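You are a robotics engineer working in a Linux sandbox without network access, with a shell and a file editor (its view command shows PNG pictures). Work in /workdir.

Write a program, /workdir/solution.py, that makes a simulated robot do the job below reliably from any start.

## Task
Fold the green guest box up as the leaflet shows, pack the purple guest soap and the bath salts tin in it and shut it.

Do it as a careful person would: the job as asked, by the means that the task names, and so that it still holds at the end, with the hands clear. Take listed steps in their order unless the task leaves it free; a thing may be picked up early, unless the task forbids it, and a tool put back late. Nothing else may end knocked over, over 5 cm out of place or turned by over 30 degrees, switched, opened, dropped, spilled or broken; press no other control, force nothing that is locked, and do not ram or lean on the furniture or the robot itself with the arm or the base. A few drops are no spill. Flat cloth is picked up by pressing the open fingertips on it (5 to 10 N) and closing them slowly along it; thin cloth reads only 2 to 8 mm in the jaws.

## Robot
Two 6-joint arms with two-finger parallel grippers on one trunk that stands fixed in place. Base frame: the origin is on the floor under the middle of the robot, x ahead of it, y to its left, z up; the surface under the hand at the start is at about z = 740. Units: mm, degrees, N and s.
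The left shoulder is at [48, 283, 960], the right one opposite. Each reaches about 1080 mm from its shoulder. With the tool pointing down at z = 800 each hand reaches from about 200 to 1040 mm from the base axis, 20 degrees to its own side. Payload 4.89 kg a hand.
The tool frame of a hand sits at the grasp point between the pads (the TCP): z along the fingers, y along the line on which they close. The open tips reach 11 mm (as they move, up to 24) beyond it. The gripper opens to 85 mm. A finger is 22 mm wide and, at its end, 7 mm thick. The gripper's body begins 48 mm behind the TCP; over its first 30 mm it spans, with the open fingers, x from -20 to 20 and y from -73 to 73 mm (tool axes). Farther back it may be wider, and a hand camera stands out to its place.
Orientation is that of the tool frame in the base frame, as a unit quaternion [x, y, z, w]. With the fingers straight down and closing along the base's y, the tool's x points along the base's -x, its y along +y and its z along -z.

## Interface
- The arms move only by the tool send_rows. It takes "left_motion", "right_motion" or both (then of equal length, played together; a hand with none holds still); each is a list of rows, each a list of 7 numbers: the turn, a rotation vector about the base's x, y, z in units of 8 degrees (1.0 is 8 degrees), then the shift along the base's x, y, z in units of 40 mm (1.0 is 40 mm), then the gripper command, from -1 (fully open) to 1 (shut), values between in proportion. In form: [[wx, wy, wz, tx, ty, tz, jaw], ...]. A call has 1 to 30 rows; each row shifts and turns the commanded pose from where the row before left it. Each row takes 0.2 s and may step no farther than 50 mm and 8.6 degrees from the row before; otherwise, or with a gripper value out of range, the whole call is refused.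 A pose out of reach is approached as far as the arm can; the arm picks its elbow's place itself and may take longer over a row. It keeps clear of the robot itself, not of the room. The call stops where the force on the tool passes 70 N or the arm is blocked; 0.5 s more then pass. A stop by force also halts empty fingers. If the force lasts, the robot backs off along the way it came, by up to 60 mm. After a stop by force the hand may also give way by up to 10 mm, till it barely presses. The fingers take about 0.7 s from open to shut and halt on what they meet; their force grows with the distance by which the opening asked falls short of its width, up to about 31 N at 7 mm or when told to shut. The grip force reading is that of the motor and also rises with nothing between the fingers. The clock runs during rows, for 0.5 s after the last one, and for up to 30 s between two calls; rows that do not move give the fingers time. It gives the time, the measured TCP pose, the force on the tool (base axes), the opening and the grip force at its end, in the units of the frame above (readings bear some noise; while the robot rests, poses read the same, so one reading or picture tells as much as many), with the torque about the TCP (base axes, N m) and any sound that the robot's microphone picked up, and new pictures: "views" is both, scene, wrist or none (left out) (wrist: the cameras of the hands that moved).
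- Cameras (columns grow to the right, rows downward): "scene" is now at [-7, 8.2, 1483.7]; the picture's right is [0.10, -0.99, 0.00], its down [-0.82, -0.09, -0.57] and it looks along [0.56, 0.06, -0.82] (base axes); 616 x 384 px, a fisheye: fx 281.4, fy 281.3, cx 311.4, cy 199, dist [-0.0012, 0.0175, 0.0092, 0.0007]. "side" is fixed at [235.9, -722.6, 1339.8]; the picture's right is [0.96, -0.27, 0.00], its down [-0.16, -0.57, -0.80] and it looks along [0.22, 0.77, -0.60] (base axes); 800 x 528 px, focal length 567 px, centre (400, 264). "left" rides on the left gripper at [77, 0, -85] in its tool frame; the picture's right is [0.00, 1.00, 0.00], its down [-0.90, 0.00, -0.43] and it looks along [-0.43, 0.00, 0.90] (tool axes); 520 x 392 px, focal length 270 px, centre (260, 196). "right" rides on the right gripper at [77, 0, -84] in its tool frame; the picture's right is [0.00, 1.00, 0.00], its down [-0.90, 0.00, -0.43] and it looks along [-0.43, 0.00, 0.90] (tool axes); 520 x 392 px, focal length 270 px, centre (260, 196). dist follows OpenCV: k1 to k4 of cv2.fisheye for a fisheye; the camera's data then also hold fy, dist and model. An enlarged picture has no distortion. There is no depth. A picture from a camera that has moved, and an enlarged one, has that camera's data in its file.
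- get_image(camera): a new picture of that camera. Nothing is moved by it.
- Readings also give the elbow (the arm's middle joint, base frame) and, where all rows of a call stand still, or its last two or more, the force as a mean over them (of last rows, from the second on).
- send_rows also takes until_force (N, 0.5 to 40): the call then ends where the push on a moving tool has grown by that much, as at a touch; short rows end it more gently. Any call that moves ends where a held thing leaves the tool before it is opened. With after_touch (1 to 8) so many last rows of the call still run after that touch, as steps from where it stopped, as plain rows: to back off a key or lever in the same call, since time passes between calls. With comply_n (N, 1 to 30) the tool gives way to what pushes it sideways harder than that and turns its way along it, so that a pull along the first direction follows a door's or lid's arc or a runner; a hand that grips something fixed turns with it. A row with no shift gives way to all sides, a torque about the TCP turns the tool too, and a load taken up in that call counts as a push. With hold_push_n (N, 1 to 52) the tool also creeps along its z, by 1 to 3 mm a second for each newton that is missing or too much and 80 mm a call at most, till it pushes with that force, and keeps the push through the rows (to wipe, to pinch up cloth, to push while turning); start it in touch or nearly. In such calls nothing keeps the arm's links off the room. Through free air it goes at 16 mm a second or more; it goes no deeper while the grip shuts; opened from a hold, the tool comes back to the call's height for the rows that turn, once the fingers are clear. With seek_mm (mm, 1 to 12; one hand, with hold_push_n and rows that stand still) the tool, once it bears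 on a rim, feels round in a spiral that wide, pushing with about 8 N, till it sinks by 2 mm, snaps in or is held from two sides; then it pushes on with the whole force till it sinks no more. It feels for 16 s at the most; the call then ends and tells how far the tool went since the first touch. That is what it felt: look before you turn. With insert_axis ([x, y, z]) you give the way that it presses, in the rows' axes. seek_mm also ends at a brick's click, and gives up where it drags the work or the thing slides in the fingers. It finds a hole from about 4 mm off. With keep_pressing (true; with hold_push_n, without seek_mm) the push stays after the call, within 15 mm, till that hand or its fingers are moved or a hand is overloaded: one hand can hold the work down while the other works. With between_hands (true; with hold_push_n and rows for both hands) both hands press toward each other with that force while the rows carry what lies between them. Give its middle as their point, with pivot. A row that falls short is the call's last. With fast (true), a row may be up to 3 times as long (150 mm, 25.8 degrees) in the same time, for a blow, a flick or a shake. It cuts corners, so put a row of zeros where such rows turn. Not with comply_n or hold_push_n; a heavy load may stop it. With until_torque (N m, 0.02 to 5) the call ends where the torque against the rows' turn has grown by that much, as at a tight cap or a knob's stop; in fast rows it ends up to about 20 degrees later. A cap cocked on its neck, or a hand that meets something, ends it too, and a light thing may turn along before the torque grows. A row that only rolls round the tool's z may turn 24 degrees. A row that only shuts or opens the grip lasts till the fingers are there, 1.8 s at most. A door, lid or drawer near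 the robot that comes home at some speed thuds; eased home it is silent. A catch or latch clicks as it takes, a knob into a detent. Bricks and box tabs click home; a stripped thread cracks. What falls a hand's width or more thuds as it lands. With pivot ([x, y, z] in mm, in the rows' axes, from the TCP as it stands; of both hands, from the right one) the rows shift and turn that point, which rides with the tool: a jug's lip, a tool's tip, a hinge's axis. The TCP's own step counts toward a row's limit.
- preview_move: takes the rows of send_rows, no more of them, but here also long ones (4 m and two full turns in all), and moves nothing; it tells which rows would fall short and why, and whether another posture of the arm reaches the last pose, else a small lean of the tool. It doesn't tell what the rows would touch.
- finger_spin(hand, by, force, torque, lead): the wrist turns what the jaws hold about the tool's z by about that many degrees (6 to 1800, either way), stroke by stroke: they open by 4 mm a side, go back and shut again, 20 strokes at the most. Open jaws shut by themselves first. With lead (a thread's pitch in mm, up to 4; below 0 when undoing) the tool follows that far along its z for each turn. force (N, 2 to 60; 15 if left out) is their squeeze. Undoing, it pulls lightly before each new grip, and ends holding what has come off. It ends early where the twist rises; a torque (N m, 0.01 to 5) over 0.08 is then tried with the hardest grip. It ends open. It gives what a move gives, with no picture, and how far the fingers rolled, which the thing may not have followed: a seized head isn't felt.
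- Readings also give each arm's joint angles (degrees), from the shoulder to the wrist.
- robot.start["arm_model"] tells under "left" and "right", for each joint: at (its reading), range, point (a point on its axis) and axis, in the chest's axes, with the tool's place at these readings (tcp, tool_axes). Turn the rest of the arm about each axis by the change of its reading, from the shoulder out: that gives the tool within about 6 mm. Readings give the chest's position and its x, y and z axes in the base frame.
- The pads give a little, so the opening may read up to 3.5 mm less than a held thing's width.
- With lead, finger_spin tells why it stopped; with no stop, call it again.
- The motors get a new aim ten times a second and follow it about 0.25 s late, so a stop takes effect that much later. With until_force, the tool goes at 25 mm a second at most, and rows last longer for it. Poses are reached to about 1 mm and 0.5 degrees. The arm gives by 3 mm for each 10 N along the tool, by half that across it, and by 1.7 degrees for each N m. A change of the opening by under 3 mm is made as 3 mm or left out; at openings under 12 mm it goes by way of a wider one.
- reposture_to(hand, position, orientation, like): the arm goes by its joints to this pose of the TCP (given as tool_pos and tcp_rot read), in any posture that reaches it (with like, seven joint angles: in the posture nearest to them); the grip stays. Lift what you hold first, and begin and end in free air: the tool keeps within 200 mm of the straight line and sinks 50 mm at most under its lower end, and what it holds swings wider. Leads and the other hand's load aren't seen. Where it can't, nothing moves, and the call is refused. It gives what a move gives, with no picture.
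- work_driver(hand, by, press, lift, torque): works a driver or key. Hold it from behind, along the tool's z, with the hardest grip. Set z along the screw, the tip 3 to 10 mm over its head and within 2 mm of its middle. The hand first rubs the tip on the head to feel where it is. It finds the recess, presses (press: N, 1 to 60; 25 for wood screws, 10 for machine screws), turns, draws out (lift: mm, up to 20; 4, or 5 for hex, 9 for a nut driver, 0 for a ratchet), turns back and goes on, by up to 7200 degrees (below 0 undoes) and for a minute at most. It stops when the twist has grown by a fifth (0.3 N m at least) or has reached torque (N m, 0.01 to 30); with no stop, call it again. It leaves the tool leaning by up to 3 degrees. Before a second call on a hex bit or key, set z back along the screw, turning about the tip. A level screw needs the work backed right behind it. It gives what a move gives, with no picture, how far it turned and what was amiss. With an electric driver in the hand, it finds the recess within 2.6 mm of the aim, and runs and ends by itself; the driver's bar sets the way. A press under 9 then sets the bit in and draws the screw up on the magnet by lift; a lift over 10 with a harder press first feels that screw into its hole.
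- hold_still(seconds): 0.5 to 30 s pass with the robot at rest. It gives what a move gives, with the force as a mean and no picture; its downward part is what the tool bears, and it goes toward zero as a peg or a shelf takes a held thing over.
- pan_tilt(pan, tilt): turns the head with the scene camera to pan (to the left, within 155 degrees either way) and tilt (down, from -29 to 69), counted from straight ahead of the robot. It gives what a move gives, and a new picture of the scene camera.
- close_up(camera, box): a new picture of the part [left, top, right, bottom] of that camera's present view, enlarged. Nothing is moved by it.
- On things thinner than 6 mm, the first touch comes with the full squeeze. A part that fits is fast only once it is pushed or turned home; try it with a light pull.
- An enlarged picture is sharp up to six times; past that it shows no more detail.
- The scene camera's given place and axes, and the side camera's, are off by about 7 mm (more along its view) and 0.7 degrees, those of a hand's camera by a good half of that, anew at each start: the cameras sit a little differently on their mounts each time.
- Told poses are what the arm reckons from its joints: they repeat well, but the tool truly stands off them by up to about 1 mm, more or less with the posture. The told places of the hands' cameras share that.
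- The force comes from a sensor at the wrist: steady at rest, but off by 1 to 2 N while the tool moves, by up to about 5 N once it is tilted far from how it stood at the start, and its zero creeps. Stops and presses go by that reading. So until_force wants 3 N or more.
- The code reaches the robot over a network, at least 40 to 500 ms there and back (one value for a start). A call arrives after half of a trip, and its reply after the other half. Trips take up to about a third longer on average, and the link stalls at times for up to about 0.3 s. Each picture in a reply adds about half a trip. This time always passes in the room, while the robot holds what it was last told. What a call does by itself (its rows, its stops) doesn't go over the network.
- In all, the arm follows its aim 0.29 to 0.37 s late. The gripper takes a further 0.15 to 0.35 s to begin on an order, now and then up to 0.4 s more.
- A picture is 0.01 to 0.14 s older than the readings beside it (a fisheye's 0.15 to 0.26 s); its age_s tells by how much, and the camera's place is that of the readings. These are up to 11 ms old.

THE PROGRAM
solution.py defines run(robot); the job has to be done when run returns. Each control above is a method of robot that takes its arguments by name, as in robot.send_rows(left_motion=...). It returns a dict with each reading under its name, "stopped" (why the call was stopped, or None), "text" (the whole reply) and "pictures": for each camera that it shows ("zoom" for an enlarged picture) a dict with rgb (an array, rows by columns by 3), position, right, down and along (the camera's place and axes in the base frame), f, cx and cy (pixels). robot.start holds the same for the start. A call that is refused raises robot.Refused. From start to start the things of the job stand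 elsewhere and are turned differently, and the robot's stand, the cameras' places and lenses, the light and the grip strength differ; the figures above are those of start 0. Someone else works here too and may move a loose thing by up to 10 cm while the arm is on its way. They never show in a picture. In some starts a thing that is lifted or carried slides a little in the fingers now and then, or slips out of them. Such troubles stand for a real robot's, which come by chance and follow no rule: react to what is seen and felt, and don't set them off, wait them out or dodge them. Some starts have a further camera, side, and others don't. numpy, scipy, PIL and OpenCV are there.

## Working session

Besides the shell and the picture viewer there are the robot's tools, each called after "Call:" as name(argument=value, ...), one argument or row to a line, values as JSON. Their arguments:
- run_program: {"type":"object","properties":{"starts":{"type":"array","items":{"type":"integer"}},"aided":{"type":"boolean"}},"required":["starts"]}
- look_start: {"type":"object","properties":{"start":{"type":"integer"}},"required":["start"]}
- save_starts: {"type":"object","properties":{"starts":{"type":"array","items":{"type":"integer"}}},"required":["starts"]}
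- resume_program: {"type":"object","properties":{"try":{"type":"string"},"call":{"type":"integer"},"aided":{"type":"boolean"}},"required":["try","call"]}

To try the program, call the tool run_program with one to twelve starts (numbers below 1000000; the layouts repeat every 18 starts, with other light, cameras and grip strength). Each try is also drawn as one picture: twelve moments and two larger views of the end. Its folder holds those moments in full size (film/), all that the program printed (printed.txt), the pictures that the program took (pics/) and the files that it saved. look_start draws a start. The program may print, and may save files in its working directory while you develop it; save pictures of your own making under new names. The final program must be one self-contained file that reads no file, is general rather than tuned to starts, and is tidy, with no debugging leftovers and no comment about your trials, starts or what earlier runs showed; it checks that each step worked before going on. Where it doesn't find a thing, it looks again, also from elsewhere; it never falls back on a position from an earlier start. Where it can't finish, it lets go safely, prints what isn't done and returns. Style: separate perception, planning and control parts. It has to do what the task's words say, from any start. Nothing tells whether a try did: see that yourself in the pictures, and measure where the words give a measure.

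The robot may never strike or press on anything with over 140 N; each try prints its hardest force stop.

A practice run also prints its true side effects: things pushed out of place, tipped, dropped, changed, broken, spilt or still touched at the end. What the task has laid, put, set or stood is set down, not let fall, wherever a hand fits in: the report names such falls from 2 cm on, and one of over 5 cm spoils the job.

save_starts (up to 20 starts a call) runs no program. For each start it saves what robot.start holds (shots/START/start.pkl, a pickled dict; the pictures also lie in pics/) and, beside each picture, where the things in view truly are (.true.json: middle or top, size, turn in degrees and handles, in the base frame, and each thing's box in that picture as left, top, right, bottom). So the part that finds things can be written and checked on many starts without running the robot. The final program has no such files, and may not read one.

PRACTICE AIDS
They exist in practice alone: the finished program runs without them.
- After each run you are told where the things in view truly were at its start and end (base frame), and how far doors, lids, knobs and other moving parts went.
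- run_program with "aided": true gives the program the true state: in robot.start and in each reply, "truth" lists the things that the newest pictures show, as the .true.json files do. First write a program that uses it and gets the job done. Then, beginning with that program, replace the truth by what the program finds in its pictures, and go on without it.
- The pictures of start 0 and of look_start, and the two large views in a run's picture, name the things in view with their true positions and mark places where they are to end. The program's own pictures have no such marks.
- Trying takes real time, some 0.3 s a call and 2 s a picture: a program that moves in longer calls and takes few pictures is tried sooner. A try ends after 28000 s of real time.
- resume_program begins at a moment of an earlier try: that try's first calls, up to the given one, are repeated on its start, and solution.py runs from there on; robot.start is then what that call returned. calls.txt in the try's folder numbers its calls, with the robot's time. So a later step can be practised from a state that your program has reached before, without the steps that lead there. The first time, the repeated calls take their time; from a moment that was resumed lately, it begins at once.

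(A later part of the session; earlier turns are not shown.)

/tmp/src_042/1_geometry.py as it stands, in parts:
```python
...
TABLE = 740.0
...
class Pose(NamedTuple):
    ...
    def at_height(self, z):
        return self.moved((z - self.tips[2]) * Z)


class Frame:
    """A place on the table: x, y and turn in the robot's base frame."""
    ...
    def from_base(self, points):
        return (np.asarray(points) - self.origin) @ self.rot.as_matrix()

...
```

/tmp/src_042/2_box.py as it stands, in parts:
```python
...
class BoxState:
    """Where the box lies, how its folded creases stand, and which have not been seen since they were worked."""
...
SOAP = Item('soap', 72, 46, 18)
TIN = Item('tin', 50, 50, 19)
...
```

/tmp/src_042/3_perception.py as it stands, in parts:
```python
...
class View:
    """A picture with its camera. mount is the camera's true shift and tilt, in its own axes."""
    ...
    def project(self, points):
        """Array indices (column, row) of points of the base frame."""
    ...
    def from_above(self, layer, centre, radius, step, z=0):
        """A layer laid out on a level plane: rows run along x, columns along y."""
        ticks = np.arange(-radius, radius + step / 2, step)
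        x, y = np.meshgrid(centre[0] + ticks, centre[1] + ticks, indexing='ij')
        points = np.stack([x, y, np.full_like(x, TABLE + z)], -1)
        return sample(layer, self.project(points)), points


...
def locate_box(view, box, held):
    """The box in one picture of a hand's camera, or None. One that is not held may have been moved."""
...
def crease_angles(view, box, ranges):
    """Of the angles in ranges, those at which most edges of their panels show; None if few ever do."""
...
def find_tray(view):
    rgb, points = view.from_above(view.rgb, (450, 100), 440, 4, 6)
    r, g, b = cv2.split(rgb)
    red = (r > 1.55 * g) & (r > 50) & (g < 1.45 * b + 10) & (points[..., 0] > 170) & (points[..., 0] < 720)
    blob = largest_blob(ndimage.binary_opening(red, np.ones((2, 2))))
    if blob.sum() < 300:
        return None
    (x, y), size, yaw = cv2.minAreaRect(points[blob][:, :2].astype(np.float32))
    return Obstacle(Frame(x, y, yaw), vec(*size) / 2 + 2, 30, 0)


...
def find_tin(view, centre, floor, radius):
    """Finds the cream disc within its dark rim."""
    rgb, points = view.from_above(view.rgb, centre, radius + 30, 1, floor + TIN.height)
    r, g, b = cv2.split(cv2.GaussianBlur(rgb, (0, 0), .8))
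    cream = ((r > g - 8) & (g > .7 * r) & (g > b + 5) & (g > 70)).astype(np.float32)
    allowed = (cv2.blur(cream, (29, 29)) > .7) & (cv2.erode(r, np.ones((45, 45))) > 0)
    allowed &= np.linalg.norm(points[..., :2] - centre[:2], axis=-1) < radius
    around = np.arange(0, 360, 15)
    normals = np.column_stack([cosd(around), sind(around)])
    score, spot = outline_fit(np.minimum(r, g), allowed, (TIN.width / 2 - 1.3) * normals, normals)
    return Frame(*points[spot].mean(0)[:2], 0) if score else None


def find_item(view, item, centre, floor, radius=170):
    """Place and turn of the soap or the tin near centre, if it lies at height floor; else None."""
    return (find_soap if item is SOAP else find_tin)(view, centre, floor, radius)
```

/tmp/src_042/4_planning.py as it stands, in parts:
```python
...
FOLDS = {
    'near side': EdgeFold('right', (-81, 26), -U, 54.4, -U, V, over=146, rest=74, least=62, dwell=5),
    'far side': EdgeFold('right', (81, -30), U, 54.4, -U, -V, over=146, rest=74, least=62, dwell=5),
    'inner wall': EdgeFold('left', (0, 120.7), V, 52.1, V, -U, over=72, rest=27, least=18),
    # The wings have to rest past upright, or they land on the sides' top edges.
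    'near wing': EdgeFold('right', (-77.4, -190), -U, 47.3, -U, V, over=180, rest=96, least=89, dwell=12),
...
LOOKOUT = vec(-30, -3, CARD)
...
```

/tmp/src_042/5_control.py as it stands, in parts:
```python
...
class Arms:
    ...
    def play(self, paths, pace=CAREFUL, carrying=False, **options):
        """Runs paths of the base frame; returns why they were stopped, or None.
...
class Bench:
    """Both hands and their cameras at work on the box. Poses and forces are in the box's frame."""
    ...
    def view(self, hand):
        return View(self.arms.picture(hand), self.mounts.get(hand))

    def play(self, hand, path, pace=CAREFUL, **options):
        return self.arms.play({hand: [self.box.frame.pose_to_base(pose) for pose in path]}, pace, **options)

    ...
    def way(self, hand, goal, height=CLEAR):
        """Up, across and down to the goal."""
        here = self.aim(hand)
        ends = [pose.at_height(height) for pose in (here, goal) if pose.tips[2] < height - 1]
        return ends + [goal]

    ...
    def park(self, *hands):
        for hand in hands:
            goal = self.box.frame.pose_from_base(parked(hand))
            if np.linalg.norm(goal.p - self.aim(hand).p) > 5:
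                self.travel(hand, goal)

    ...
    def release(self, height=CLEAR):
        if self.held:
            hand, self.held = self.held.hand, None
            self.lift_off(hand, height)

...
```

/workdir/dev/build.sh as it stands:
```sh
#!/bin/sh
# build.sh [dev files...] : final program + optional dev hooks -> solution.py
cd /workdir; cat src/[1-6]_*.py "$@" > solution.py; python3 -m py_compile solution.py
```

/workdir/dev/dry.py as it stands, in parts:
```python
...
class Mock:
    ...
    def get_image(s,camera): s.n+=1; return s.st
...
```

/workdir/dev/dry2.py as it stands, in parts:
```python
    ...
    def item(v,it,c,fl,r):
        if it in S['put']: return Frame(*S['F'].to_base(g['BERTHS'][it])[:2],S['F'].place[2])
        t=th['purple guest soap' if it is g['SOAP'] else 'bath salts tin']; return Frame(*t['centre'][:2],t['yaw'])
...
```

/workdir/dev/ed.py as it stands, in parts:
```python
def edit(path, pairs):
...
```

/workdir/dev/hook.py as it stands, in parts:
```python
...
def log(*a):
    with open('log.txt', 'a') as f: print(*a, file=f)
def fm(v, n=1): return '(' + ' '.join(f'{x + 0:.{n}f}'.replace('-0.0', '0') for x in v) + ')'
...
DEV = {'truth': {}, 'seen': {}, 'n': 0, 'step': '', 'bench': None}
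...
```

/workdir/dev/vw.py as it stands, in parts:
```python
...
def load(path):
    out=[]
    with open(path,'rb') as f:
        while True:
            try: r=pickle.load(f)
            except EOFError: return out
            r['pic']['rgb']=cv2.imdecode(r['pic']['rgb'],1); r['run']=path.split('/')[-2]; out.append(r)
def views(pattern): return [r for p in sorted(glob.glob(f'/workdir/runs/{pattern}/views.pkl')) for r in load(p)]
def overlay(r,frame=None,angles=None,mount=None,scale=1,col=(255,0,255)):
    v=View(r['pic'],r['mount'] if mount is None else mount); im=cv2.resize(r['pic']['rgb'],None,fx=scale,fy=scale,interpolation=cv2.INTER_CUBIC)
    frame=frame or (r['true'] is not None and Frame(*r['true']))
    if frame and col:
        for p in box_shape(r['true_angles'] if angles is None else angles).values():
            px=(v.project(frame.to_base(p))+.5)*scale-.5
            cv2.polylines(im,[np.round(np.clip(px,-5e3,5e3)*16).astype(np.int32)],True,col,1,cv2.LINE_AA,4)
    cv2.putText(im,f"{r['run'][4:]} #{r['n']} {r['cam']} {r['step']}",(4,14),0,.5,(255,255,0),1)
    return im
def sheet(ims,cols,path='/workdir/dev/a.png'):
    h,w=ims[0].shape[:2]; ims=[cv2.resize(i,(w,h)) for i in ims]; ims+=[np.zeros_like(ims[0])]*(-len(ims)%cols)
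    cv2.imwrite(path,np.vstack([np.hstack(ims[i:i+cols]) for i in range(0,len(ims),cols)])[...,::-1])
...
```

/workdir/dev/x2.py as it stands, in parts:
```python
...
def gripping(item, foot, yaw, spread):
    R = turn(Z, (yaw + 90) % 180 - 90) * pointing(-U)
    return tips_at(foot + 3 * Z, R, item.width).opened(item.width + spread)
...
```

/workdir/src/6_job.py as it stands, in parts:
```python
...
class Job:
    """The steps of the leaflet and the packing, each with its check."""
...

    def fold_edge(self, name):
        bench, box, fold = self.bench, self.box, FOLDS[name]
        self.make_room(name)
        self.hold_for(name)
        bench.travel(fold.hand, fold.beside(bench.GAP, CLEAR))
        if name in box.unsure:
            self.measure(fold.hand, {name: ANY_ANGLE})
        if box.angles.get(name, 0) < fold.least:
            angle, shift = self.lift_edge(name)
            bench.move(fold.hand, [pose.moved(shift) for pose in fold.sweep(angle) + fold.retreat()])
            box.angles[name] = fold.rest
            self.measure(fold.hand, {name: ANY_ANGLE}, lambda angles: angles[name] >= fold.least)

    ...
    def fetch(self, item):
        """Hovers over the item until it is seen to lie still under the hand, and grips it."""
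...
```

Call:
resume_program(
  try="043_start44",
  call=171,
  aided=true,
)

```text
start 44: the program ran to its end; ended at 411 s after 43 calls; force stops 0; side effects: none; picture: runs/045_start44/film.png
truly, at the start (base frame, mm): green guest box middle [388.0, -210.0, 741.0], turned 171.0 degrees; purple guest soap middle [501.0, 129.0, 754.0], turned -49.0 degrees; green guest box inside top [387.0, -211.0, 742.0], turned 171.0 degrees; bath salts tin middle [577.0, 188.0, 754.0], turned -60.0 degrees; guest box leaflet middle [709.0, -242.0, 873.0], turned -94.0 degrees; green guest box left back ear middle [480.0, -314.0, 741.0], turned to 0.0 degrees (shut 90.0, open 0.0); green guest box left side middle [494.0, -227.0, 741.0], turned to -0.0 degrees (shut 90.0, open 0.0); green guest box left lid wing middle [457.0, -401.0, 741.0], turned to 0.0 degrees (shut 90.0, open 0.0); red soap tray middle [539.0, 158.0, 745.0], turned -52.0 degrees; green guest box back wall middle [374.0, -298.0, 741.0], turned to -0.0 degrees (shut 90.0, open 0.0); green guest box left front ear middle [508.0, -139.0, 741.0], turned to -0.0 degrees (shut 90.0, open 0.0); green guest box lid middle [361.0, -383.0, 741.0], turned to -0.0 degrees (shut 90.0, open 0.0); green guest box lid flap middle [348.0, -463.0, 741.0], turned to -0.0 degrees (shut 90.0, open 0.0); green guest box front wall middle [402.0, -122.0, 741.0], turned to -0.0 degrees (shut 90.0, open 0.0); green guest box wall top middle [406.0, -93.0, 741.0], turned to -0.0 degrees (shut 90.0, open 0.0); green guest box right back ear middle [267.0, -281.0, 741.0], turned to 0.0 degrees (shut 90.0, open 0.0)
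truly, at the end (base frame, mm): green guest box middle [369.0, -62.0, 741.0], turned -154.0 degrees; purple guest soap middle [346.0, -78.0, 751.0], turned 26.0 degrees; green guest box inside top [370.0, -63.0, 742.0], turned -154.0 degrees; bath salts tin middle [408.0, -48.0, 752.0], turned -59.0 degrees; green guest box lid flap middle [468.0, -263.0, 836.0], turned to 43.5 degrees (shut 90.0, open 0.0); red soap tray middle [539.0, 158.0, 745.0], turned -52.0 degrees; green guest box right lid wing middle [371.0, -237.0, 809.0], turned to 95.4 degrees (shut 90.0, open 0.0); green guest box lid middle [442.0, -209.0, 790.0], turned to 0.0 degrees (shut 90.0, open 0.0); green guest box wall top middle [343.0, -8.0, 795.0], turned to 93.7 degrees (shut 90.0, open 0.0); green guest box left lid wing middle [507.0, -170.0, 809.0], turned to 95.4 degrees (shut 90.0, open 0.0); green guest box front wall middle [342.0, -6.0, 768.0], turned to 89.5 degrees (shut 90.0, open 0.0); green guest box inner wall middle [344.0, -11.0, 768.0], turned to 85.5 degrees (shut 90.0, open 0.0); green guest box left side middle [441.0, -26.0, 768.0], turned to 91.4 degrees (shut 90.0, open 0.0); guest box leaflet middle [709.0, -242.0, 873.0], turned -94.0 degrees
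truly, parts that move: green guest box left back ear turns from 90 (shut) to 0 (open) degrees: 0 at the start, 0 to 92.8 on the way, 89.5 at the end; green guest box left side turns from 90 (shut) to 0 (open) degrees: -0 at the start, -0 to 91.4 on the way, 91.4 at the end; green guest box left lid wing turns from 90 (shut) to 0 (open) degrees: 0 at the start, 0 to 95.4 on the way, 95.4 at the end; green guest box back wall turns from 90 (shut) to 0 (open) degrees: -0 at the start, -0 to 25.9 on the way, 25.6 at the end; green guest box left front ear turns from 90 (shut) to 0 (open) degrees: -0 at the start, -0 to -0 on the way, -0 at the end; green guest box lid turns from 90 (shut) to 0 (open) degrees: -0 at the start, -0 to 0.1 on the way, 0 at the end; green guest box lid flap turns from 90 (shut) to 0 (open) degrees: -0 at the start, -0 to 43.5 on the way, 43.5 at the end; green guest box front wall turns from 90 (shut) to 0 (open) degrees: -0 at the start, -0 to 89.5 on the way, 89.5 at the end
The box is folded, packed and shut.
```

```bash
cd /workdir; cut -c1-170 runs/045_start44/log.txt | grep -v "park t\|search t\|fetch t"
```

```text
  #172 lift_off t356 L(14.6 -17.0 99.6) e(0.1 -0.7 -0.3) F(0 -1 -0) w28.1 
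#175 ITEM soap floor 5.0 (0.9 -0.5 0.5) ('true', '(201.1 113.8 14.0)', 0)
#177 ITEM soap floor 5.0 (-1.6 1.2 0.2) ('true', '(201.1 113.8 14.0)', 0)
  #178 pick t366 L(200.4 115.5 31.0) e(0.2 0.0 -0.2) F(-0 -1 0) w62.4 
  #179 pick t367 L(200.4 115.6 11.1) e(0.1 0.2 -0.1) F(-0 -1 0) w62.4 
  #180 pick t370 L(200.3 115.6 8.0) e(0.0 0.2 0) F(-0 -0 0) w46.0  left_mean force: [-0.03, -0.56, 0.44] right_mean force: [0.5, 1.21, 0.37]
  #181 carry t373 L(-30.1 -2.7 85.8) e(-0.1 0.3 0.2) F(0 0 -0) w46.0 
#182 CARRIED soap ('(-28.3 -3.5 92.0)', 'yaw', 0, 'tilt', 0, [82.0, 101.0])
  #183 carry t374 L(-30.1 -2.7 85.6) e(-0.1 0.3 0.0) F(0 -0 -0) w46.0  left_mean force: [0.26, 0.04, -0.46] right_mean force: [0.54, 1.16, 0.36]
#184 CARRIED soap ('(-28.3 -3.5 91.0)', 'yaw', 0, 'tilt', 0, [82.0, 101.0])
  #185 experiment t376 L(-29.5 -3.2 30.9) e(0.3 -0.3 0.3) F(0 -0 0) w46.0 
  #186 experiment t378 L(-29.6 -3.4 4.6) e(0.0 0.0 0.0) F(0 -1 1) w46.0 stopped in row 1 (left hand): the force on the tool changed by as much as was asked; the commanded
#187 DOWN soap ('(-28.7 -4.4 11.0)', 'yaw', 0, 'tilt', 0, [2.0, 20.0])
  #188 experiment t380 L(-29.7 -3.3 5.8) e(-0.1 0.0 0.1) F(0 -1 0) w52.3  left_mean force: [0.45, -0.58, 0.34] right_mean force: [0.85, 1.16, 0.0]
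#189 OPEN soap ('(-28.2 -5.7 11.0)', 'yaw', 0, 'tilt', 0, [2.0, 20.0])
  #190 experiment t381 L(-30.0 -3.0 100.2) e(-0.4 0.4 0.1) F(0 -0 -0) w52.3 
#191 LOC err(-0.2 -0.3 0) truemoved(-0.2 -1.4 0.7) BW=26 FBE=93 FS=91 FW=95 FW=90 IW=86 NBE=88 NFE=90 NS=91 NW=95 WT=94 0.3s
#193 ITEM tin floor 5.0 None ('true', '(297.1 132.5 14.0)', 0)
#195 ITEM tin floor 1.5 None ('true', '(297.1 132.5 14.0)', 0)
#197 ITEM tin floor 0.0 (2.7 3.4 60.0) ('true', '(297.1 132.5 14.0)', 0)
#199 ITEM tin floor 5.0 (-1.1 -0.6 60.0) ('true', '(297.1 132.5 14.0)', 0)
  #200 pick t391 L(295.3 132.2 31.2) e(-0.6 -0.1 -0.2) F(0 -1 0) w65.9 
  #201 pick t393 L(295.3 132.2 11.3) e(-0.5 -0.2 -0.1) F(-0 -1 0) w65.9 
  #202 pick t396 L(295.3 132.2 7.9) e(-0.5 -0.2 0) F(-0 -1 1) w49.9  left_mean force: [0.19, -0.59, 0.51] right_mean force: [0.62, 0.74, 0.54]
  #203 carry t399 L(-29.8 -2.4 86.0) e(0.2 0.6 0.4) F(1 -0 -1) w49.9 
#204 CARRIED tin ('(-27.8 -3.7 93.0)', 'yaw', -86, 'tilt', 0, [83.0, 102.0])
  #205 carry t401 L(39.7 -2.8 85.9) e(0.7 0.3 0.3) F(-0 -1 -1) w49.9 
#206 CARRIED tin ('(41.5 -3.4 93.0)', 'yaw', -86, 'tilt', 0, [83.0, 102.0])
  #207 experiment t402 L(39.4 -3.0 31.4) e(0.4 0.0 0.8) F(0 -0 -0) w49.9 
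  #208 experiment t404 L(39.4 -2.7 6.2) e(0.0 0.0 0.0) F(0 -1 -1) w49.9 stopped in row 1 (left hand): the force on the tool changed by as much as was asked; the commanded
#209 DOWN tin ('(41.0 -4.3 13.0)', 'yaw', -86, 'tilt', 0, [3.0, 23.0])
  #210 experiment t406 L(39.4 -2.9 7.7) e(0.0 -0.1 0.3) F(0 -1 -0) w55.8  left_mean force: [0.55, -0.54, -0.1] right_mean force: [0.75, 0.75, 0.51]
#211 OPEN tin ('(41.0 -4.3 12.0)', 'yaw', -85, 'tilt', 0, [2.0, 21.0])
  #212 experiment t408 L(39.3 -3.0 100.5) e(0.0 -0.2 0.5) F(0 -1 -0) w55.8 
#213 LOC FAIL truemoved(0.2 0.3 0.0) BW=26 FBE=90 FS=91 FW=95 FW=90 IW=86 NBE=88 NFE=90 NS=91 NW=95 WT=94 0.3s
```

```bash
cd /workdir; cat > dev/x3.py <<'E'

NAMES = {SOAP: 'purple guest soap', TIN: 'bath salts tin'}
def tell(job, item, tag):
    job.robot.get_image(camera='left'); t = DEV['seen'].get(NAMES[item])
    log(f"#{DEV['n']} {tag} {item.name}", t and (fm(job.box.frame.from_base(t['centre'])), 'yaw', round(t['yaw'] - job.box.frame.place[2]), 'tilt', t['tilt'], [z - 740 for z in t['foot_top_z']]))
def experiment(job):
    b = job.bench; DEV['step'] = 'x'
    b.release(); b.park('right')
    job.fetch(SOAP)
    stopped = b.play('left', b.way('left', gripping(SOAP, LOOKOUT, 0, -4).at_height(85), 85), carrying=True); tell(job, SOAP, 'CARRIED')
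def steps(self): return [('x', partial(experiment, self))]
Job.attempt = lambda self, action: action()
Bench.park = (lambda park: lambda self, *hands: len(hands) == 1 and park(self, *hands))(Bench.park)
E
python3 dev/resume.py 043_start44 171 dev/x3.py >/dev/null
```

```text
(no output)
```

Call:
resume_program(
  try="043_start44",
  call=171,
  aided=true,
)

```text
start 44: the program ran to its end; ended at 374 s after 11 calls; force stops 0; side effects: guest soap is still touched; picture: runs/046_start44/film.png
truly, at the start (base frame, mm): green guest box middle [388.0, -210.0, 741.0], turned 171.0 degrees; purple guest soap middle [501.0, 129.0, 754.0], turned -49.0 degrees; green guest box inside top [387.0, -211.0, 742.0], turned 171.0 degrees; bath salts tin middle [577.0, 188.0, 754.0], turned -60.0 degrees; guest box leaflet middle [709.0, -242.0, 873.0], turned -94.0 degrees; green guest box left back ear middle [480.0, -314.0, 741.0], turned to 0.0 degrees (shut 90.0, open 0.0); green guest box left side middle [494.0, -227.0, 741.0], turned to -0.0 degrees (shut 90.0, open 0.0); green guest box left lid wing middle [457.0, -401.0, 741.0], turned to 0.0 degrees (shut 90.0, open 0.0); red soap tray middle [539.0, 158.0, 745.0], turned -52.0 degrees; green guest box back wall middle [374.0, -298.0, 741.0], turned to -0.0 degrees (shut 90.0, open 0.0); green guest box left front ear middle [508.0, -139.0, 741.0], turned to -0.0 degrees (shut 90.0, open 0.0); green guest box lid middle [361.0, -383.0, 741.0], turned to -0.0 degrees (shut 90.0, open 0.0); green guest box lid flap middle [348.0, -463.0, 741.0], turned to -0.0 degrees (shut 90.0, open 0.0); green guest box front wall middle [402.0, -122.0, 741.0], turned to -0.0 degrees (shut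 90.0, open 0.0); green guest box wall top middle [406.0, -93.0, 741.0], turned to -0.0 degrees (shut 90.0, open 0.0); green guest box right back ear middle [267.0, -281.0, 741.0], turned to 0.0 degrees (shut 90.0, open 0.0)
truly, at the end (base frame, mm): green guest box middle [369.0, -60.0, 741.0], turned -154.0 degrees; purple guest soap middle [344.0, -77.0, 827.0], turned 26.0 degrees; bath salts tin middle [577.0, 188.0, 754.0], turned -60.0 degrees; green guest box wall top middle [343.0, -6.0, 795.0], turned to 93.7 degrees (shut 90.0, open 0.0); green guest box right side middle [297.0, -95.0, 768.0], turned to 91.4 degrees (shut 90.0, open 0.0); green guest box right back ear middle [348.0, -135.0, 767.0], turned to 93.3 degrees (shut 90.0, open 0.0); green guest box inner wall middle [344.0, -9.0, 768.0], turned to 85.5 degrees (shut 90.0, open 0.0); green guest box front wall middle [342.0, -4.0, 768.0], turned to 89.5 degrees (shut 90.0, open 0.0); green guest box left back ear middle [441.0, -90.0, 767.0], turned to 92.8 degrees (shut 90.0, open 0.0); green guest box back wall middle [407.0, -138.0, 753.0], turned to 25.8 degrees (shut 90.0, open 0.0); green guest box left side middle [441.0, -25.0, 768.0], turned to 91.4 degrees (shut 90.0, open 0.0); green guest box right lid wing middle [370.0, -235.0, 810.0], turned to 95.4 degrees (shut 90.0, open 0.0); green guest box lid middle [440.0, -207.0, 790.0], turned to 0.0 degrees (shut 90.0, open 0.0); green guest box left lid wing middle [506.0, -169.0, 810.0], turned to 95.4 degrees (shut 90.0, open 0.0); green guest box lid flap middle [467.0, -262.0, 837.0], turned to 43.5 degrees (shut 90.0, open 0.0); red soap tray middle [539.0, 158.0, 745.0], turned -52.0 degrees
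truly, parts that move: green guest box left back ear turns from 90 (shut) to 0 (open) degrees: 0 at the start, 0 to 92.8 on the way, 92.8 at the end; green guest box left side turns from 90 (shut) to 0 (open) degrees: -0 at the start, -0 to 91.4 on the way, 91.4 at the end; green guest box left lid wing turns from 90 (shut) to 0 (open) degrees: 0 at the start, 0 to 95.4 on the way, 95.4 at the end; green guest box back wall turns from 90 (shut) to 0 (open) degrees: -0 at the start, -0 to 25.9 on the way, 25.8 at the end; green guest box left front ear turns from 90 (shut) to 0 (open) degrees: -0 at the start, -0 to -0 on the way, -0 at the end; green guest box lid turns from 90 (shut) to 0 (open) degrees: -0 at the start, -0 to 0.1 on the way, 0 at the end; green guest box lid flap turns from 90 (shut) to 0 (open) degrees: -0 at the start, -0 to 43.5 on the way, 43.5 at the end; green guest box front wall turns from 90 (shut) to 0 (open) degrees: -0 at the start, -0 to 89.5 on the way, 89.5 at the end
The box is folded, packed and shut.
```

```bash
cd /workdir; cut -c1-170 runs/046_start44/log.txt | tail -3; cat > dev/t1.py <<'E'
exec(open('/workdir/dev/vw.py').read())
R=[r for r in views('045_start44') if r['n'] in (193,213)]
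sheet([overlay(r,Frame(*r['prior']),col=None,scale=1.2) for r in R],2)
E
python3 dev/t1.py
```

```text
  #180 pick t370 L(200.3 115.3 11.9) e(0.2 -0.3 -0.1) F(0 -1 0) w46.0  left_mean force: [0.38, -0.4, 0.26] right_mean force: [0.48, 0.21, 0.35]
  #181 experiment t374 L(-30.8 -3.3 85.0) e(-0.9 -0.1 -0.6) F(1 -0 -0) w46.0 
#182 CARRIED soap ('(-29.6 -4.0 87.0)', 'yaw', 0, 'tilt', 0, [78.0, 96.0])
```

View /workdir/dev/a.png

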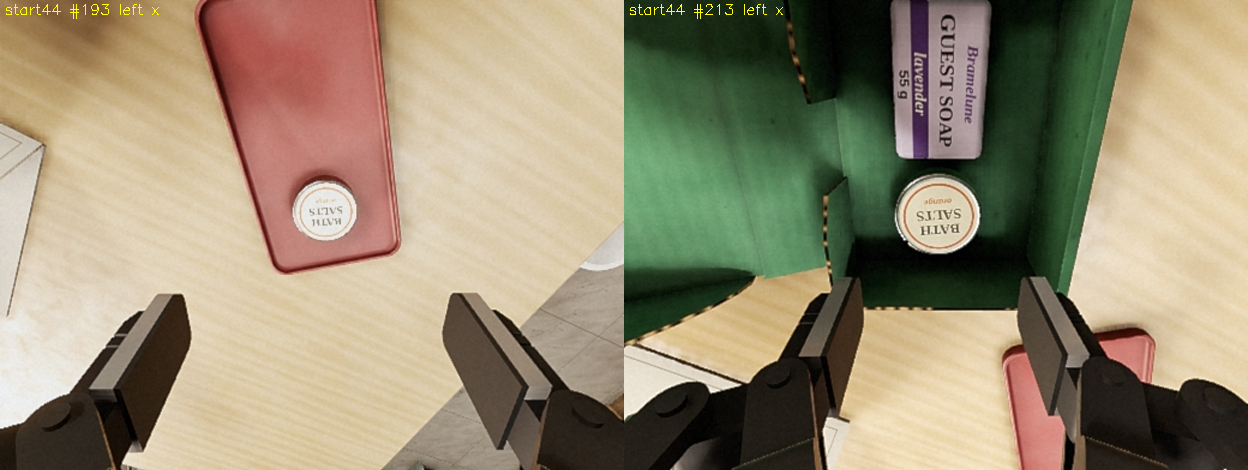

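```bash
cd /workdir; for d in runs/039* runs/04[123]*; do echo -n "${d#runs/} "; awk '/== pack soap/{f=1} /== shut_lid/{f=0} f' $d/log.txt | grep LOC | grep -o "[FN]BE=[0-9]*" | tr '\n' ' ' | sed 's/BE=//g'; echo; done | cut -c1-70; cat > dev/t2.py <<'E'
exec(open('/workdir/dev/vw.py').read())
from collections import Counter
res=[]
for r in views('04[23]_*'):
    name=r['step'].replace('fold_edge ','')
    if r['step'].startswith('fold_edge') and r['cam']==FOLDS[name].hand and name in r['unsure'] and name not in r['angles'] and r['true_angles'].get(name,0)<30 and name!='inner wall':
        box=BoxState(Frame(*r['prior'])); box.angles=r['angles']; v=View(r['pic'],r['mount'])
        s=locate_box(v,type('B',(),dict(frame=box.frame,angles=box.angles,unsure=r['unsure'])),True)
        if s: box.frame=s.frame
        f=crease_angles(v,box,{name:range(0,112,3)}); res.append((name,round(r['true_angles'].get(name,0)),f and round(f[name])))
for n in FOLDS: print(n,[x[1:] for x in res if x[0]==n])
E
timeout 550 python3 dev/t2.py
```

```text
039_start20 F93 N92 F93 N92 F93 N92 F93 N92 
039_start22 F95 N93 F95 N93 F95 N93 F95 N93 
039_start36 F94 N93 F94 N93 F94 N93 F94 N93 
039_start49 F93 N91 F93 N91 F93 N91 F93 N91 
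041_start23 F92 N92 F92 N92 F92 N92 F92 N92 
041_start27 F95 N92 F95 N92 F95 N92 F95 N92 F95 N92 F95 N92 
041_start28 F96 N91 F96 N91 F96 N91 F96 N91 
041_start29 F96 N95 F96 N95 F96 N95 F96 N95 
042_start30 F91 N92 F91 N92 F91 N92 F91 N92 
042_start32 F93 N93 F93 N88 F93 N88 F88 N88 
042_start33 F93 N96 F93 N96 F93 N96 F93 N96 
042_start34 F93 N93 F93 N93 F93 N93 F93 N93 
043_start21 F96 N93 F96 N93 F96 N93 F95 N93 
043_start24 F92 N93 F92 N93 F92 N93 F92 N93 F92 N93 
043_start25 F92 N92 F92 N92 F92 N92 F92 N92 
043_start35 F93 N95 F93 N95 F93 N95 F93 N95 
043_start44 
043_start52 F92 N95 F92 N95 F92 N95 F92 N95 
near side [(0, 0), (0, 0), (0, 0), (0, 0), (0, 0), (0, 0), (0, 0), (0, 0), (0, 0), (0, 0)]
far side [(0, 0), (0, 1), (0, 0), (0, 0), (0, 0), (0, 1), (0, 0), (0, 0), (0, 1), (0, 0), (0, 0), (0, 0)]
inner wall []
near wing [(0, -1), (0, -1), (0, -1), (0, 0), (0, 0), (0, -1), (0, -1), (0, -1), (0, 0), (0, -1)]
far wing [(0, 0), (0, 1), (0, 0), (0, 0), (0, 0), (7, 9), (18, 21), (21, 22), (22, 24), (24, 24), (24, 24), (0, 1), (0, 0), (0, 0), (0, 0), (0, 0)]
flap [(0, 0), (0, 1), (0, 1), (0, 0), (0, 0), (0, 1), (0, 2), (0, 1), (0, 1), (0, 0), (0, 1)]
```

```bash
cd /workdir; grep ITEM runs/042_start32/log.txt | head -5; cat > dev/t1.py <<'E'
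exec(open('/workdir/dev/vw.py').read())
import json
for run in sorted(glob.glob('/workdir/runs/04[123]_*')+glob.glob('/workdir/runs/039*')):
    f=open(run+'/states.pkl','rb'); pickle.load(f); s=pickle.load(f)
    r=load(run+'/views.pkl')[0]; t=r['seen'].get('red soap tray'); l=r['seen'].get('guest box leaflet')
    print(run[-11:], [(o[0],o[1]) for o in s['obstacles'] if o[2]==30], t and (t['centre'][:2],t['yaw'],t['size']), len(s['obstacles']))
sheet([overlay(load('/workdir/runs/042_start32/views.pkl')[0],col=None,scale=1.5)],1)
E
python3 dev/t1.py | sed 's/array//g'
```

```text
#161 ITEM soap floor 5.0 (-1.9 0 179.6) ('true', '(-38.9 346.2 14.0)', 0)
#163 ITEM soap floor 0.0 (-1.1 1.1 179.9) ('true', '(-38.9 346.2 14.0)', 0)
#169 ITEM soap floor 65.38962794648523 (1.3 1.2 180.1) ('true', '(-29.8 -3.7 79.0)', 0)
#176 ITEM soap floor 1.5 (-1.7 0.4 179.8) ('true', '(-30.5 -5.8 11.0)', 0)
#178 ITEM tin floor 5.0 None ('true', '(28.5 279.2 14.0)', 0)
039_start20 [(([342.4, 274. ,  49.8]), ([109.6,  59.5]))] ([341.0, 269.0], -41.0, [115.0, 210.0, 11.0]) 2
039_start22 [(([392.4, 163.7,  56.3]), ([109.1,  60.2]))] ([394.0, 161.0], 146.0, [115.0, 210.0, 11.0]) 2
039_start36 [(([447.5, 223.5,  84.3]), ([ 59.1, 107.7]))] ([446.0, 221.0], 84.0, [115.0, 210.0, 11.0]) 2
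039_start49 [(([483.1,  65.8,  34.7]), ([106.5,  57.7]))] ([483.0, 66.0], 125.0, [115.0, 210.0, 11.0]) 2
041_start23 [(([477.4, 124.2,  32.5]), ([ 60.4, 105.8]))] ([473.0, 124.0], -147.0, [115.0, 210.0, 11.0]) 2
041_start27 [(([336.2, 231. ,   4.8]), ([107.3,  59.1]))] ([334.0, 228.0], 96.0, [115.0, 210.0, 11.0]) 2
041_start28 [(([445. , 296.7,  61.9]), ([105.3,  57.8]))] ([449.0, 299.0], 151.0, [115.0, 210.0, 11.0]) 2
041_start29 [(([433.4, 282. ,  77.5]), ([ 60.4, 107.2]))] ([432.0, 282.0], 78.0, [115.0, 210.0, 11.0]) 2
042_start30 [(([451.1, 161. ,  15.9]), ([107.2,  58.6]))] ([451.0, 161.0], 106.0, [115.0, 210.0, 11.0]) 2
042_start32 [(([352.1, 268.7,  50.2]), ([ 28.1, 103.7]))] ([374.0, 298.0], -129.0, [115.0, 210.0, 11.0]) 2
042_start33 [(([333.2, 298.4,  69.4]), ([107.6,  59.1]))] ([335.0, 298.0], -21.0, [115.0, 210.0, 11.0]) 2
042_start34 [(([490.9, 165.2,  22.8]), ([ 60.4, 106.2]))] ([490.0, 162.0], -158.0, [115.0, 210.0, 11.0]) 2
043_start21 [(([409.2, 254.9,  42.9]), ([ 61. , 104.4]))] ([407.0, 258.0], 44.0, [115.0, 210.0, 11.0]) 2
043_start24 [(([353.8,  82.9,  87.3]), ([ 59.7, 108.6]))] ([357.0, 82.0], -93.0, [115.0, 210.0, 11.0]) 2
043_start25 [(([461.6, 193.9,  86.8]), ([ 60.1, 109.5]))] ([463.0, 190.0], 87.0, [115.0, 210.0, 11.0]) 2
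043_start35 [(([380. , 121.8,  65.7]), ([ 60.4, 107.7]))] ([379.0, 121.0], 65.0, [115.0, 210.0, 11.0]) 2
043_start44 [(([542.7, 162.8,  37.9]), ([109.5,  58.7]))] ([539.0, 158.0], -52.0, [115.0, 210.0, 11.0]) 2
043_start52 [(([486.7, 158.3,  22.9]), ([ 59.3, 104.9]))] ([490.0, 162.0], -158.0, [115.0, 210.0, 11.0]) 2
```

View /workdir/dev/a.png

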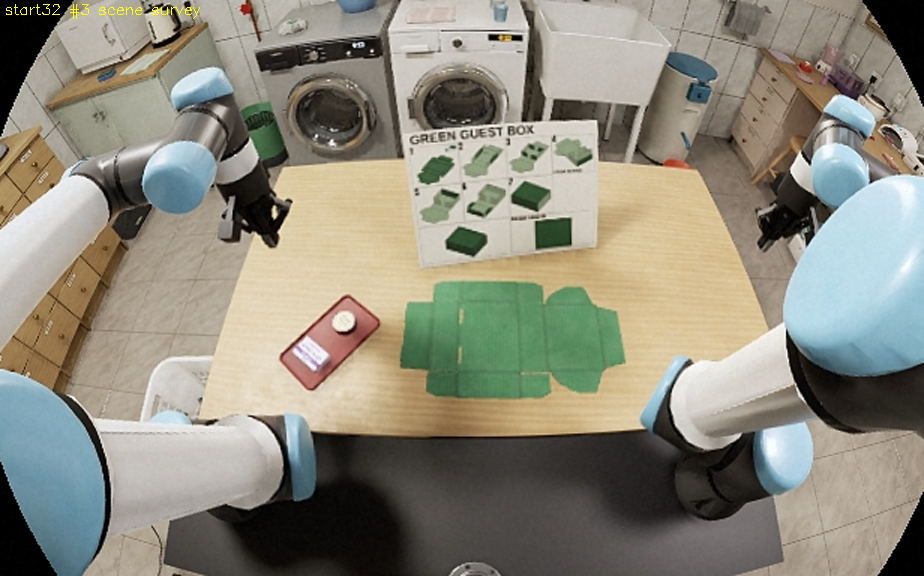

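```bash
cd /workdir; python3 - <<'E'
exec(open('dev/ed.py').read())
edit('3_perception.py',[
("""    red = (r > 1.55 * g) & (r > 50) & (g < 1.45 * b + 10) & (points[..., 0] > 170) & (points[..., 0] < 720)
""","""    red = (r > 1.15 * g) & (r - g > 2 * (g - b) + 15) & (points[..., 0] > 170) & (points[..., 0] < 720)
"""),
("""(g > b + 5) & (g > 70)).astype""","""(g > np.minimum(b + 5, 215)) & (g > 70)).astype"""),
('''def find_item(view, item, centre, floor, radius=170):
    """Place and turn of the soap or the tin near centre, if it lies at height floor; else None."""
    return (find_soap if item is SOAP else find_tin)(view, centre, floor, radius)
''','''def find_fallen(view, item, centre, floor, radius):
    """Finds an item that lies face down or askew, as a sharp patch of its colour and about its size."""
    rgb, points = view.from_above(view.rgb, centre, radius + 50, 1, floor + item.height)
    r, g, b = cv2.split(cv2.GaussianBlur(rgb, (0, 0), 1.2))
    lilac = (r + b > 2.04 * g + 2) & (r < 1.25 * b)
    colour = lilac if item is SOAP else ~lilac & (r > g - 8) & (b > .7 * r)
    mask = cv2.morphologyEx(np.uint8(colour & (b > 45)), cv2.MORPH_CLOSE, np.ones((4, 4)))
    labels, count = ndimage.label(ndimage.binary_opening(ndimage.binary_fill_holes(mask), np.ones((11, 11))))
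    steepness = cv2.dilate(np.hypot(*np.gradient(b)), np.ones((5, 5)))
    for label in range(1, count + 1):
        patch = labels == label
        spots = points[patch][:, :2].astype(np.float32)
        middle, sides, yaw = cv2.minAreaRect(spots)
        if (.8 < max(sides) / item.length < (1.55 if item is SOAP else 1.25) and min(sides) > .55 * item.width
                and len(spots) > .7 * np.prod(sides) and np.linalg.norm(middle - centre[:2]) < radius
                and np.median(steepness[patch & ~ndimage.binary_erosion(patch)]) > 6):
            return Frame(*middle, yaw + 90 * (sides[1] > sides[0]))
    return None


def find_item(view, item, centre, floor, radius):
    """Place and turn of the soap or the tin near centre, as it would lie at height floor; or None."""
    by_label = find_soap if item is SOAP else find_tin
    return by_label(view, centre, floor, radius) or find_fallen(view, item, centre, floor, radius)
''')])
E
cat > dev/t3.py <<'E'
exec(open('/workdir/dev/vw.py').read())
import json
from multiprocessing import Pool
NM={SOAP:'purple guest soap',TIN:'bath salts tin'}
def one(run):
    out=[]
    for r in load(run):
        if r['cam']=='scene' and r['step'].startswith('survey'):
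            o=find_tray(View(r['pic'])); t=r['seen'].get('red soap tray')
            if t: out.append(('tray',r['run'],r['n'],o and (np.linalg.norm(o.frame.place[:2]-t['centre'][:2]),*sorted(o.half))))
        if r['cam']!='left' or not (r['step'].startswith('pack') or r['step']=='x'): continue
        v=View(r['pic'],r['mount']); below=v.position+v.axes[:,2]*(v.position[2]-TABLE)/-v.axes[2,2]*.8; below[2]=TABLE
        for item in (SOAP,TIN):
            t=r['seen'].get(NM[item]); floor=t['foot_top_z'][0]-740 if t else 0
            if floor>57: continue
            vis=False
            if t:
                px=v.project(np.array(t['centre'])+np.array([[x,y,9] for x in (-30,30) for y in (-30,30)])); vis=(px>0).all() and (px<[520,240]).all()
            for fn,name in ((lambda:find_fallen(v,item,below,floor,190),'fallen'),(lambda:(find_soap if item is SOAP else find_tin)(v,below,floor,190),'label')):
                f=fn(); e=None
                if f: e=np.linalg.norm(f.place[:2]-t['centre'][:2]) if t else 999
                ye=f and t and item is SOAP and abs((f.place[2]-t['yaw']+90)%180-90)
                out.append((name+' '+item.name,r['run'],r['n'],vis,e,ye,t and t['tilt']))
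    return out
with Pool(6) as p: A=sum(p.map(one,[x for x in sorted(glob.glob('/workdir/runs/0[34]*/views.pkl')) if x.split('/')[-2][:3]>'030']),[])
pickle.dump(A,open('/tmp/A.pkl','wb'))
T=[a for a in A if a[0]=='tray']; print('tray',len(T),'none',[a[1] for a in T if not a[3]],np.percentile([a[3] for a in T if a[3]],[0,50,100],axis=0).tolist())
for k in ('label soap','fallen soap','label tin','fallen tin'):
    B=[a for a in A if a[0]==k]; vis=[a for a in B if a[3]]; good=[a for a in vis if a[4] is not None and a[4]<12]
    print(k,'visible',len(vis),'found',len(good),'err',np.percentile([a[4] for a in good],[50,90,100]),'yaw',np.percentile([a[5] for a in good],[50,90,100]) if 'soap' in k else '')
    print('   wrong',[(a[1],a[2],round(a[4])) for a in B if a[4] is not None and a[4]>=12][:12])
    print('   flipped',[(a[1][:3],a[2],a[4] and round(a[4],1)) for a in B if a[6] and a[6]>20 and a[3]])
    if 'label' in k: print('   missed',[(a[1],a[2]) for a in vis if a[4] is None and not a[6]][:10])
E
nproc; time timeout 570 python3 dev/t3.py
```

```text
2
tray 35 none [] [[2.0653299332375874, 56.79080581665039, 102.71997833251953], [7.810288749802263, 58.44325256347656, 106.0], [20.56611603177652, 61.05417251586914, 108.64717864990234]]
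label soap visible 234 found 225 err [1.1 2.2 4.6] yaw [0.3 0.6 3.9]
   wrong [('031_start12', 200, 24), ('031_start12', 213, 26)]
   flipped [('043', 188, None), ('043', 203, None), ('044', 197, None), ('044', 215, None), ('044', 217, None), ('044', 224, None)]
   missed [('042_start32', 190), ('043_start24', 264), ('043_start24', 265)]
fallen soap visible 234 found 207 err [1.5 2.9 5.6] yaw [0.5 2.  5.6]
   wrong [('033_start2', 202, 13)]
   flipped [('043', 188, np.float64(0.4)), ('043', 203, np.float64(0.6)), ('044', 197, np.float64(1.5)), ('044', 215, None), ('044', 217, np.float64(2.1)), ('044', 224, np.float64(2.9))]
label tin visible 163 found 161 err [0.9 1.7 2.9] yaw 
   wrong [('031_start8', 190, 98), ('037_start19', 229, 307), ('041_start29', 182, 435), ('041_start29', 183, 433), ('042_start30', 213, 221), ('042_start30', 214, 220)]
   flipped [('044', 215, np.float64(2.1))]
   missed [('031_start1', 226), ('031_start1', 239)]
fallen tin visible 163 found 157 err [ 1.9  3.1 11.6] yaw 
   wrong [('031_start8', 190, 102), ('031_start8', 203, 102), ('034_start3', 210, 446), ('037_start19', 228, 307), ('037_start19', 229, 307), ('039_start36', 172, 547), ('041_start28', 174, 78), ('042_start30', 214, 224), ('042_start32', 163, 86), ('042_start34', 200, 86), ('043_start21', 235, 348)]
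   flipped [('044', 215, None)]
real	1m55.652s
user	3m38.876s
sys	0m8.732s
```

```bash
cd /workdir; cat > dev/t4.py <<'E'
exec(open('/workdir/dev/vw.py').read())
import ast
cases=ast.literal_eval(sys.argv[1]); ims=[]
for run,n,what in cases:
    r=[r for r in views(run) if r['n']==n][0]; item=SOAP if 'soap' in what else TIN
    v=View(r['pic'],r['mount']); below=v.position+v.axes[:,2]*(v.position[2]-TABLE)/-v.axes[2,2]*.8; below[2]=TABLE
    t=r['seen'].get('purple guest soap' if item is SOAP else 'bath salts tin'); floor=t['foot_top_z'][0]-740 if t else 0
    f=find_fallen(v,item,below,floor,190) if 'fallen' in what else (find_soap if item is SOAP else find_tin)(v,below,floor,190)
    im=overlay(r,col=None); cv2.putText(im,what,(4,34),0,.6,(255,0,255),2)
    if f: cv2.circle(im,tuple(v.project(f.origin+(floor+18)*Z).astype(int).tolist()),9,(255,0,255),2)
    ims.append(cv2.resize(im,None,fx=.7,fy=.7,interpolation=cv2.INTER_AREA))
sheet(ims,4)
E
python3 dev/t4.py "[('031_start8',190,'tin'),('037_start19',229,'tin'),('041_start29',182,'tin'),('042_start30',213,'tin'),('034_start3',210,'fallen tin'),('039_start36',172,'fallen tin'),('041_start28',174,'fallen tin'),('042_start32',163,'fallen tin'),('043_start21',235,'fallen tin'),('042_start32',190,'soap'),('043_start24',264,'soap'),('031_start1',226,'tin')]"
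```

```text
(no output)
```

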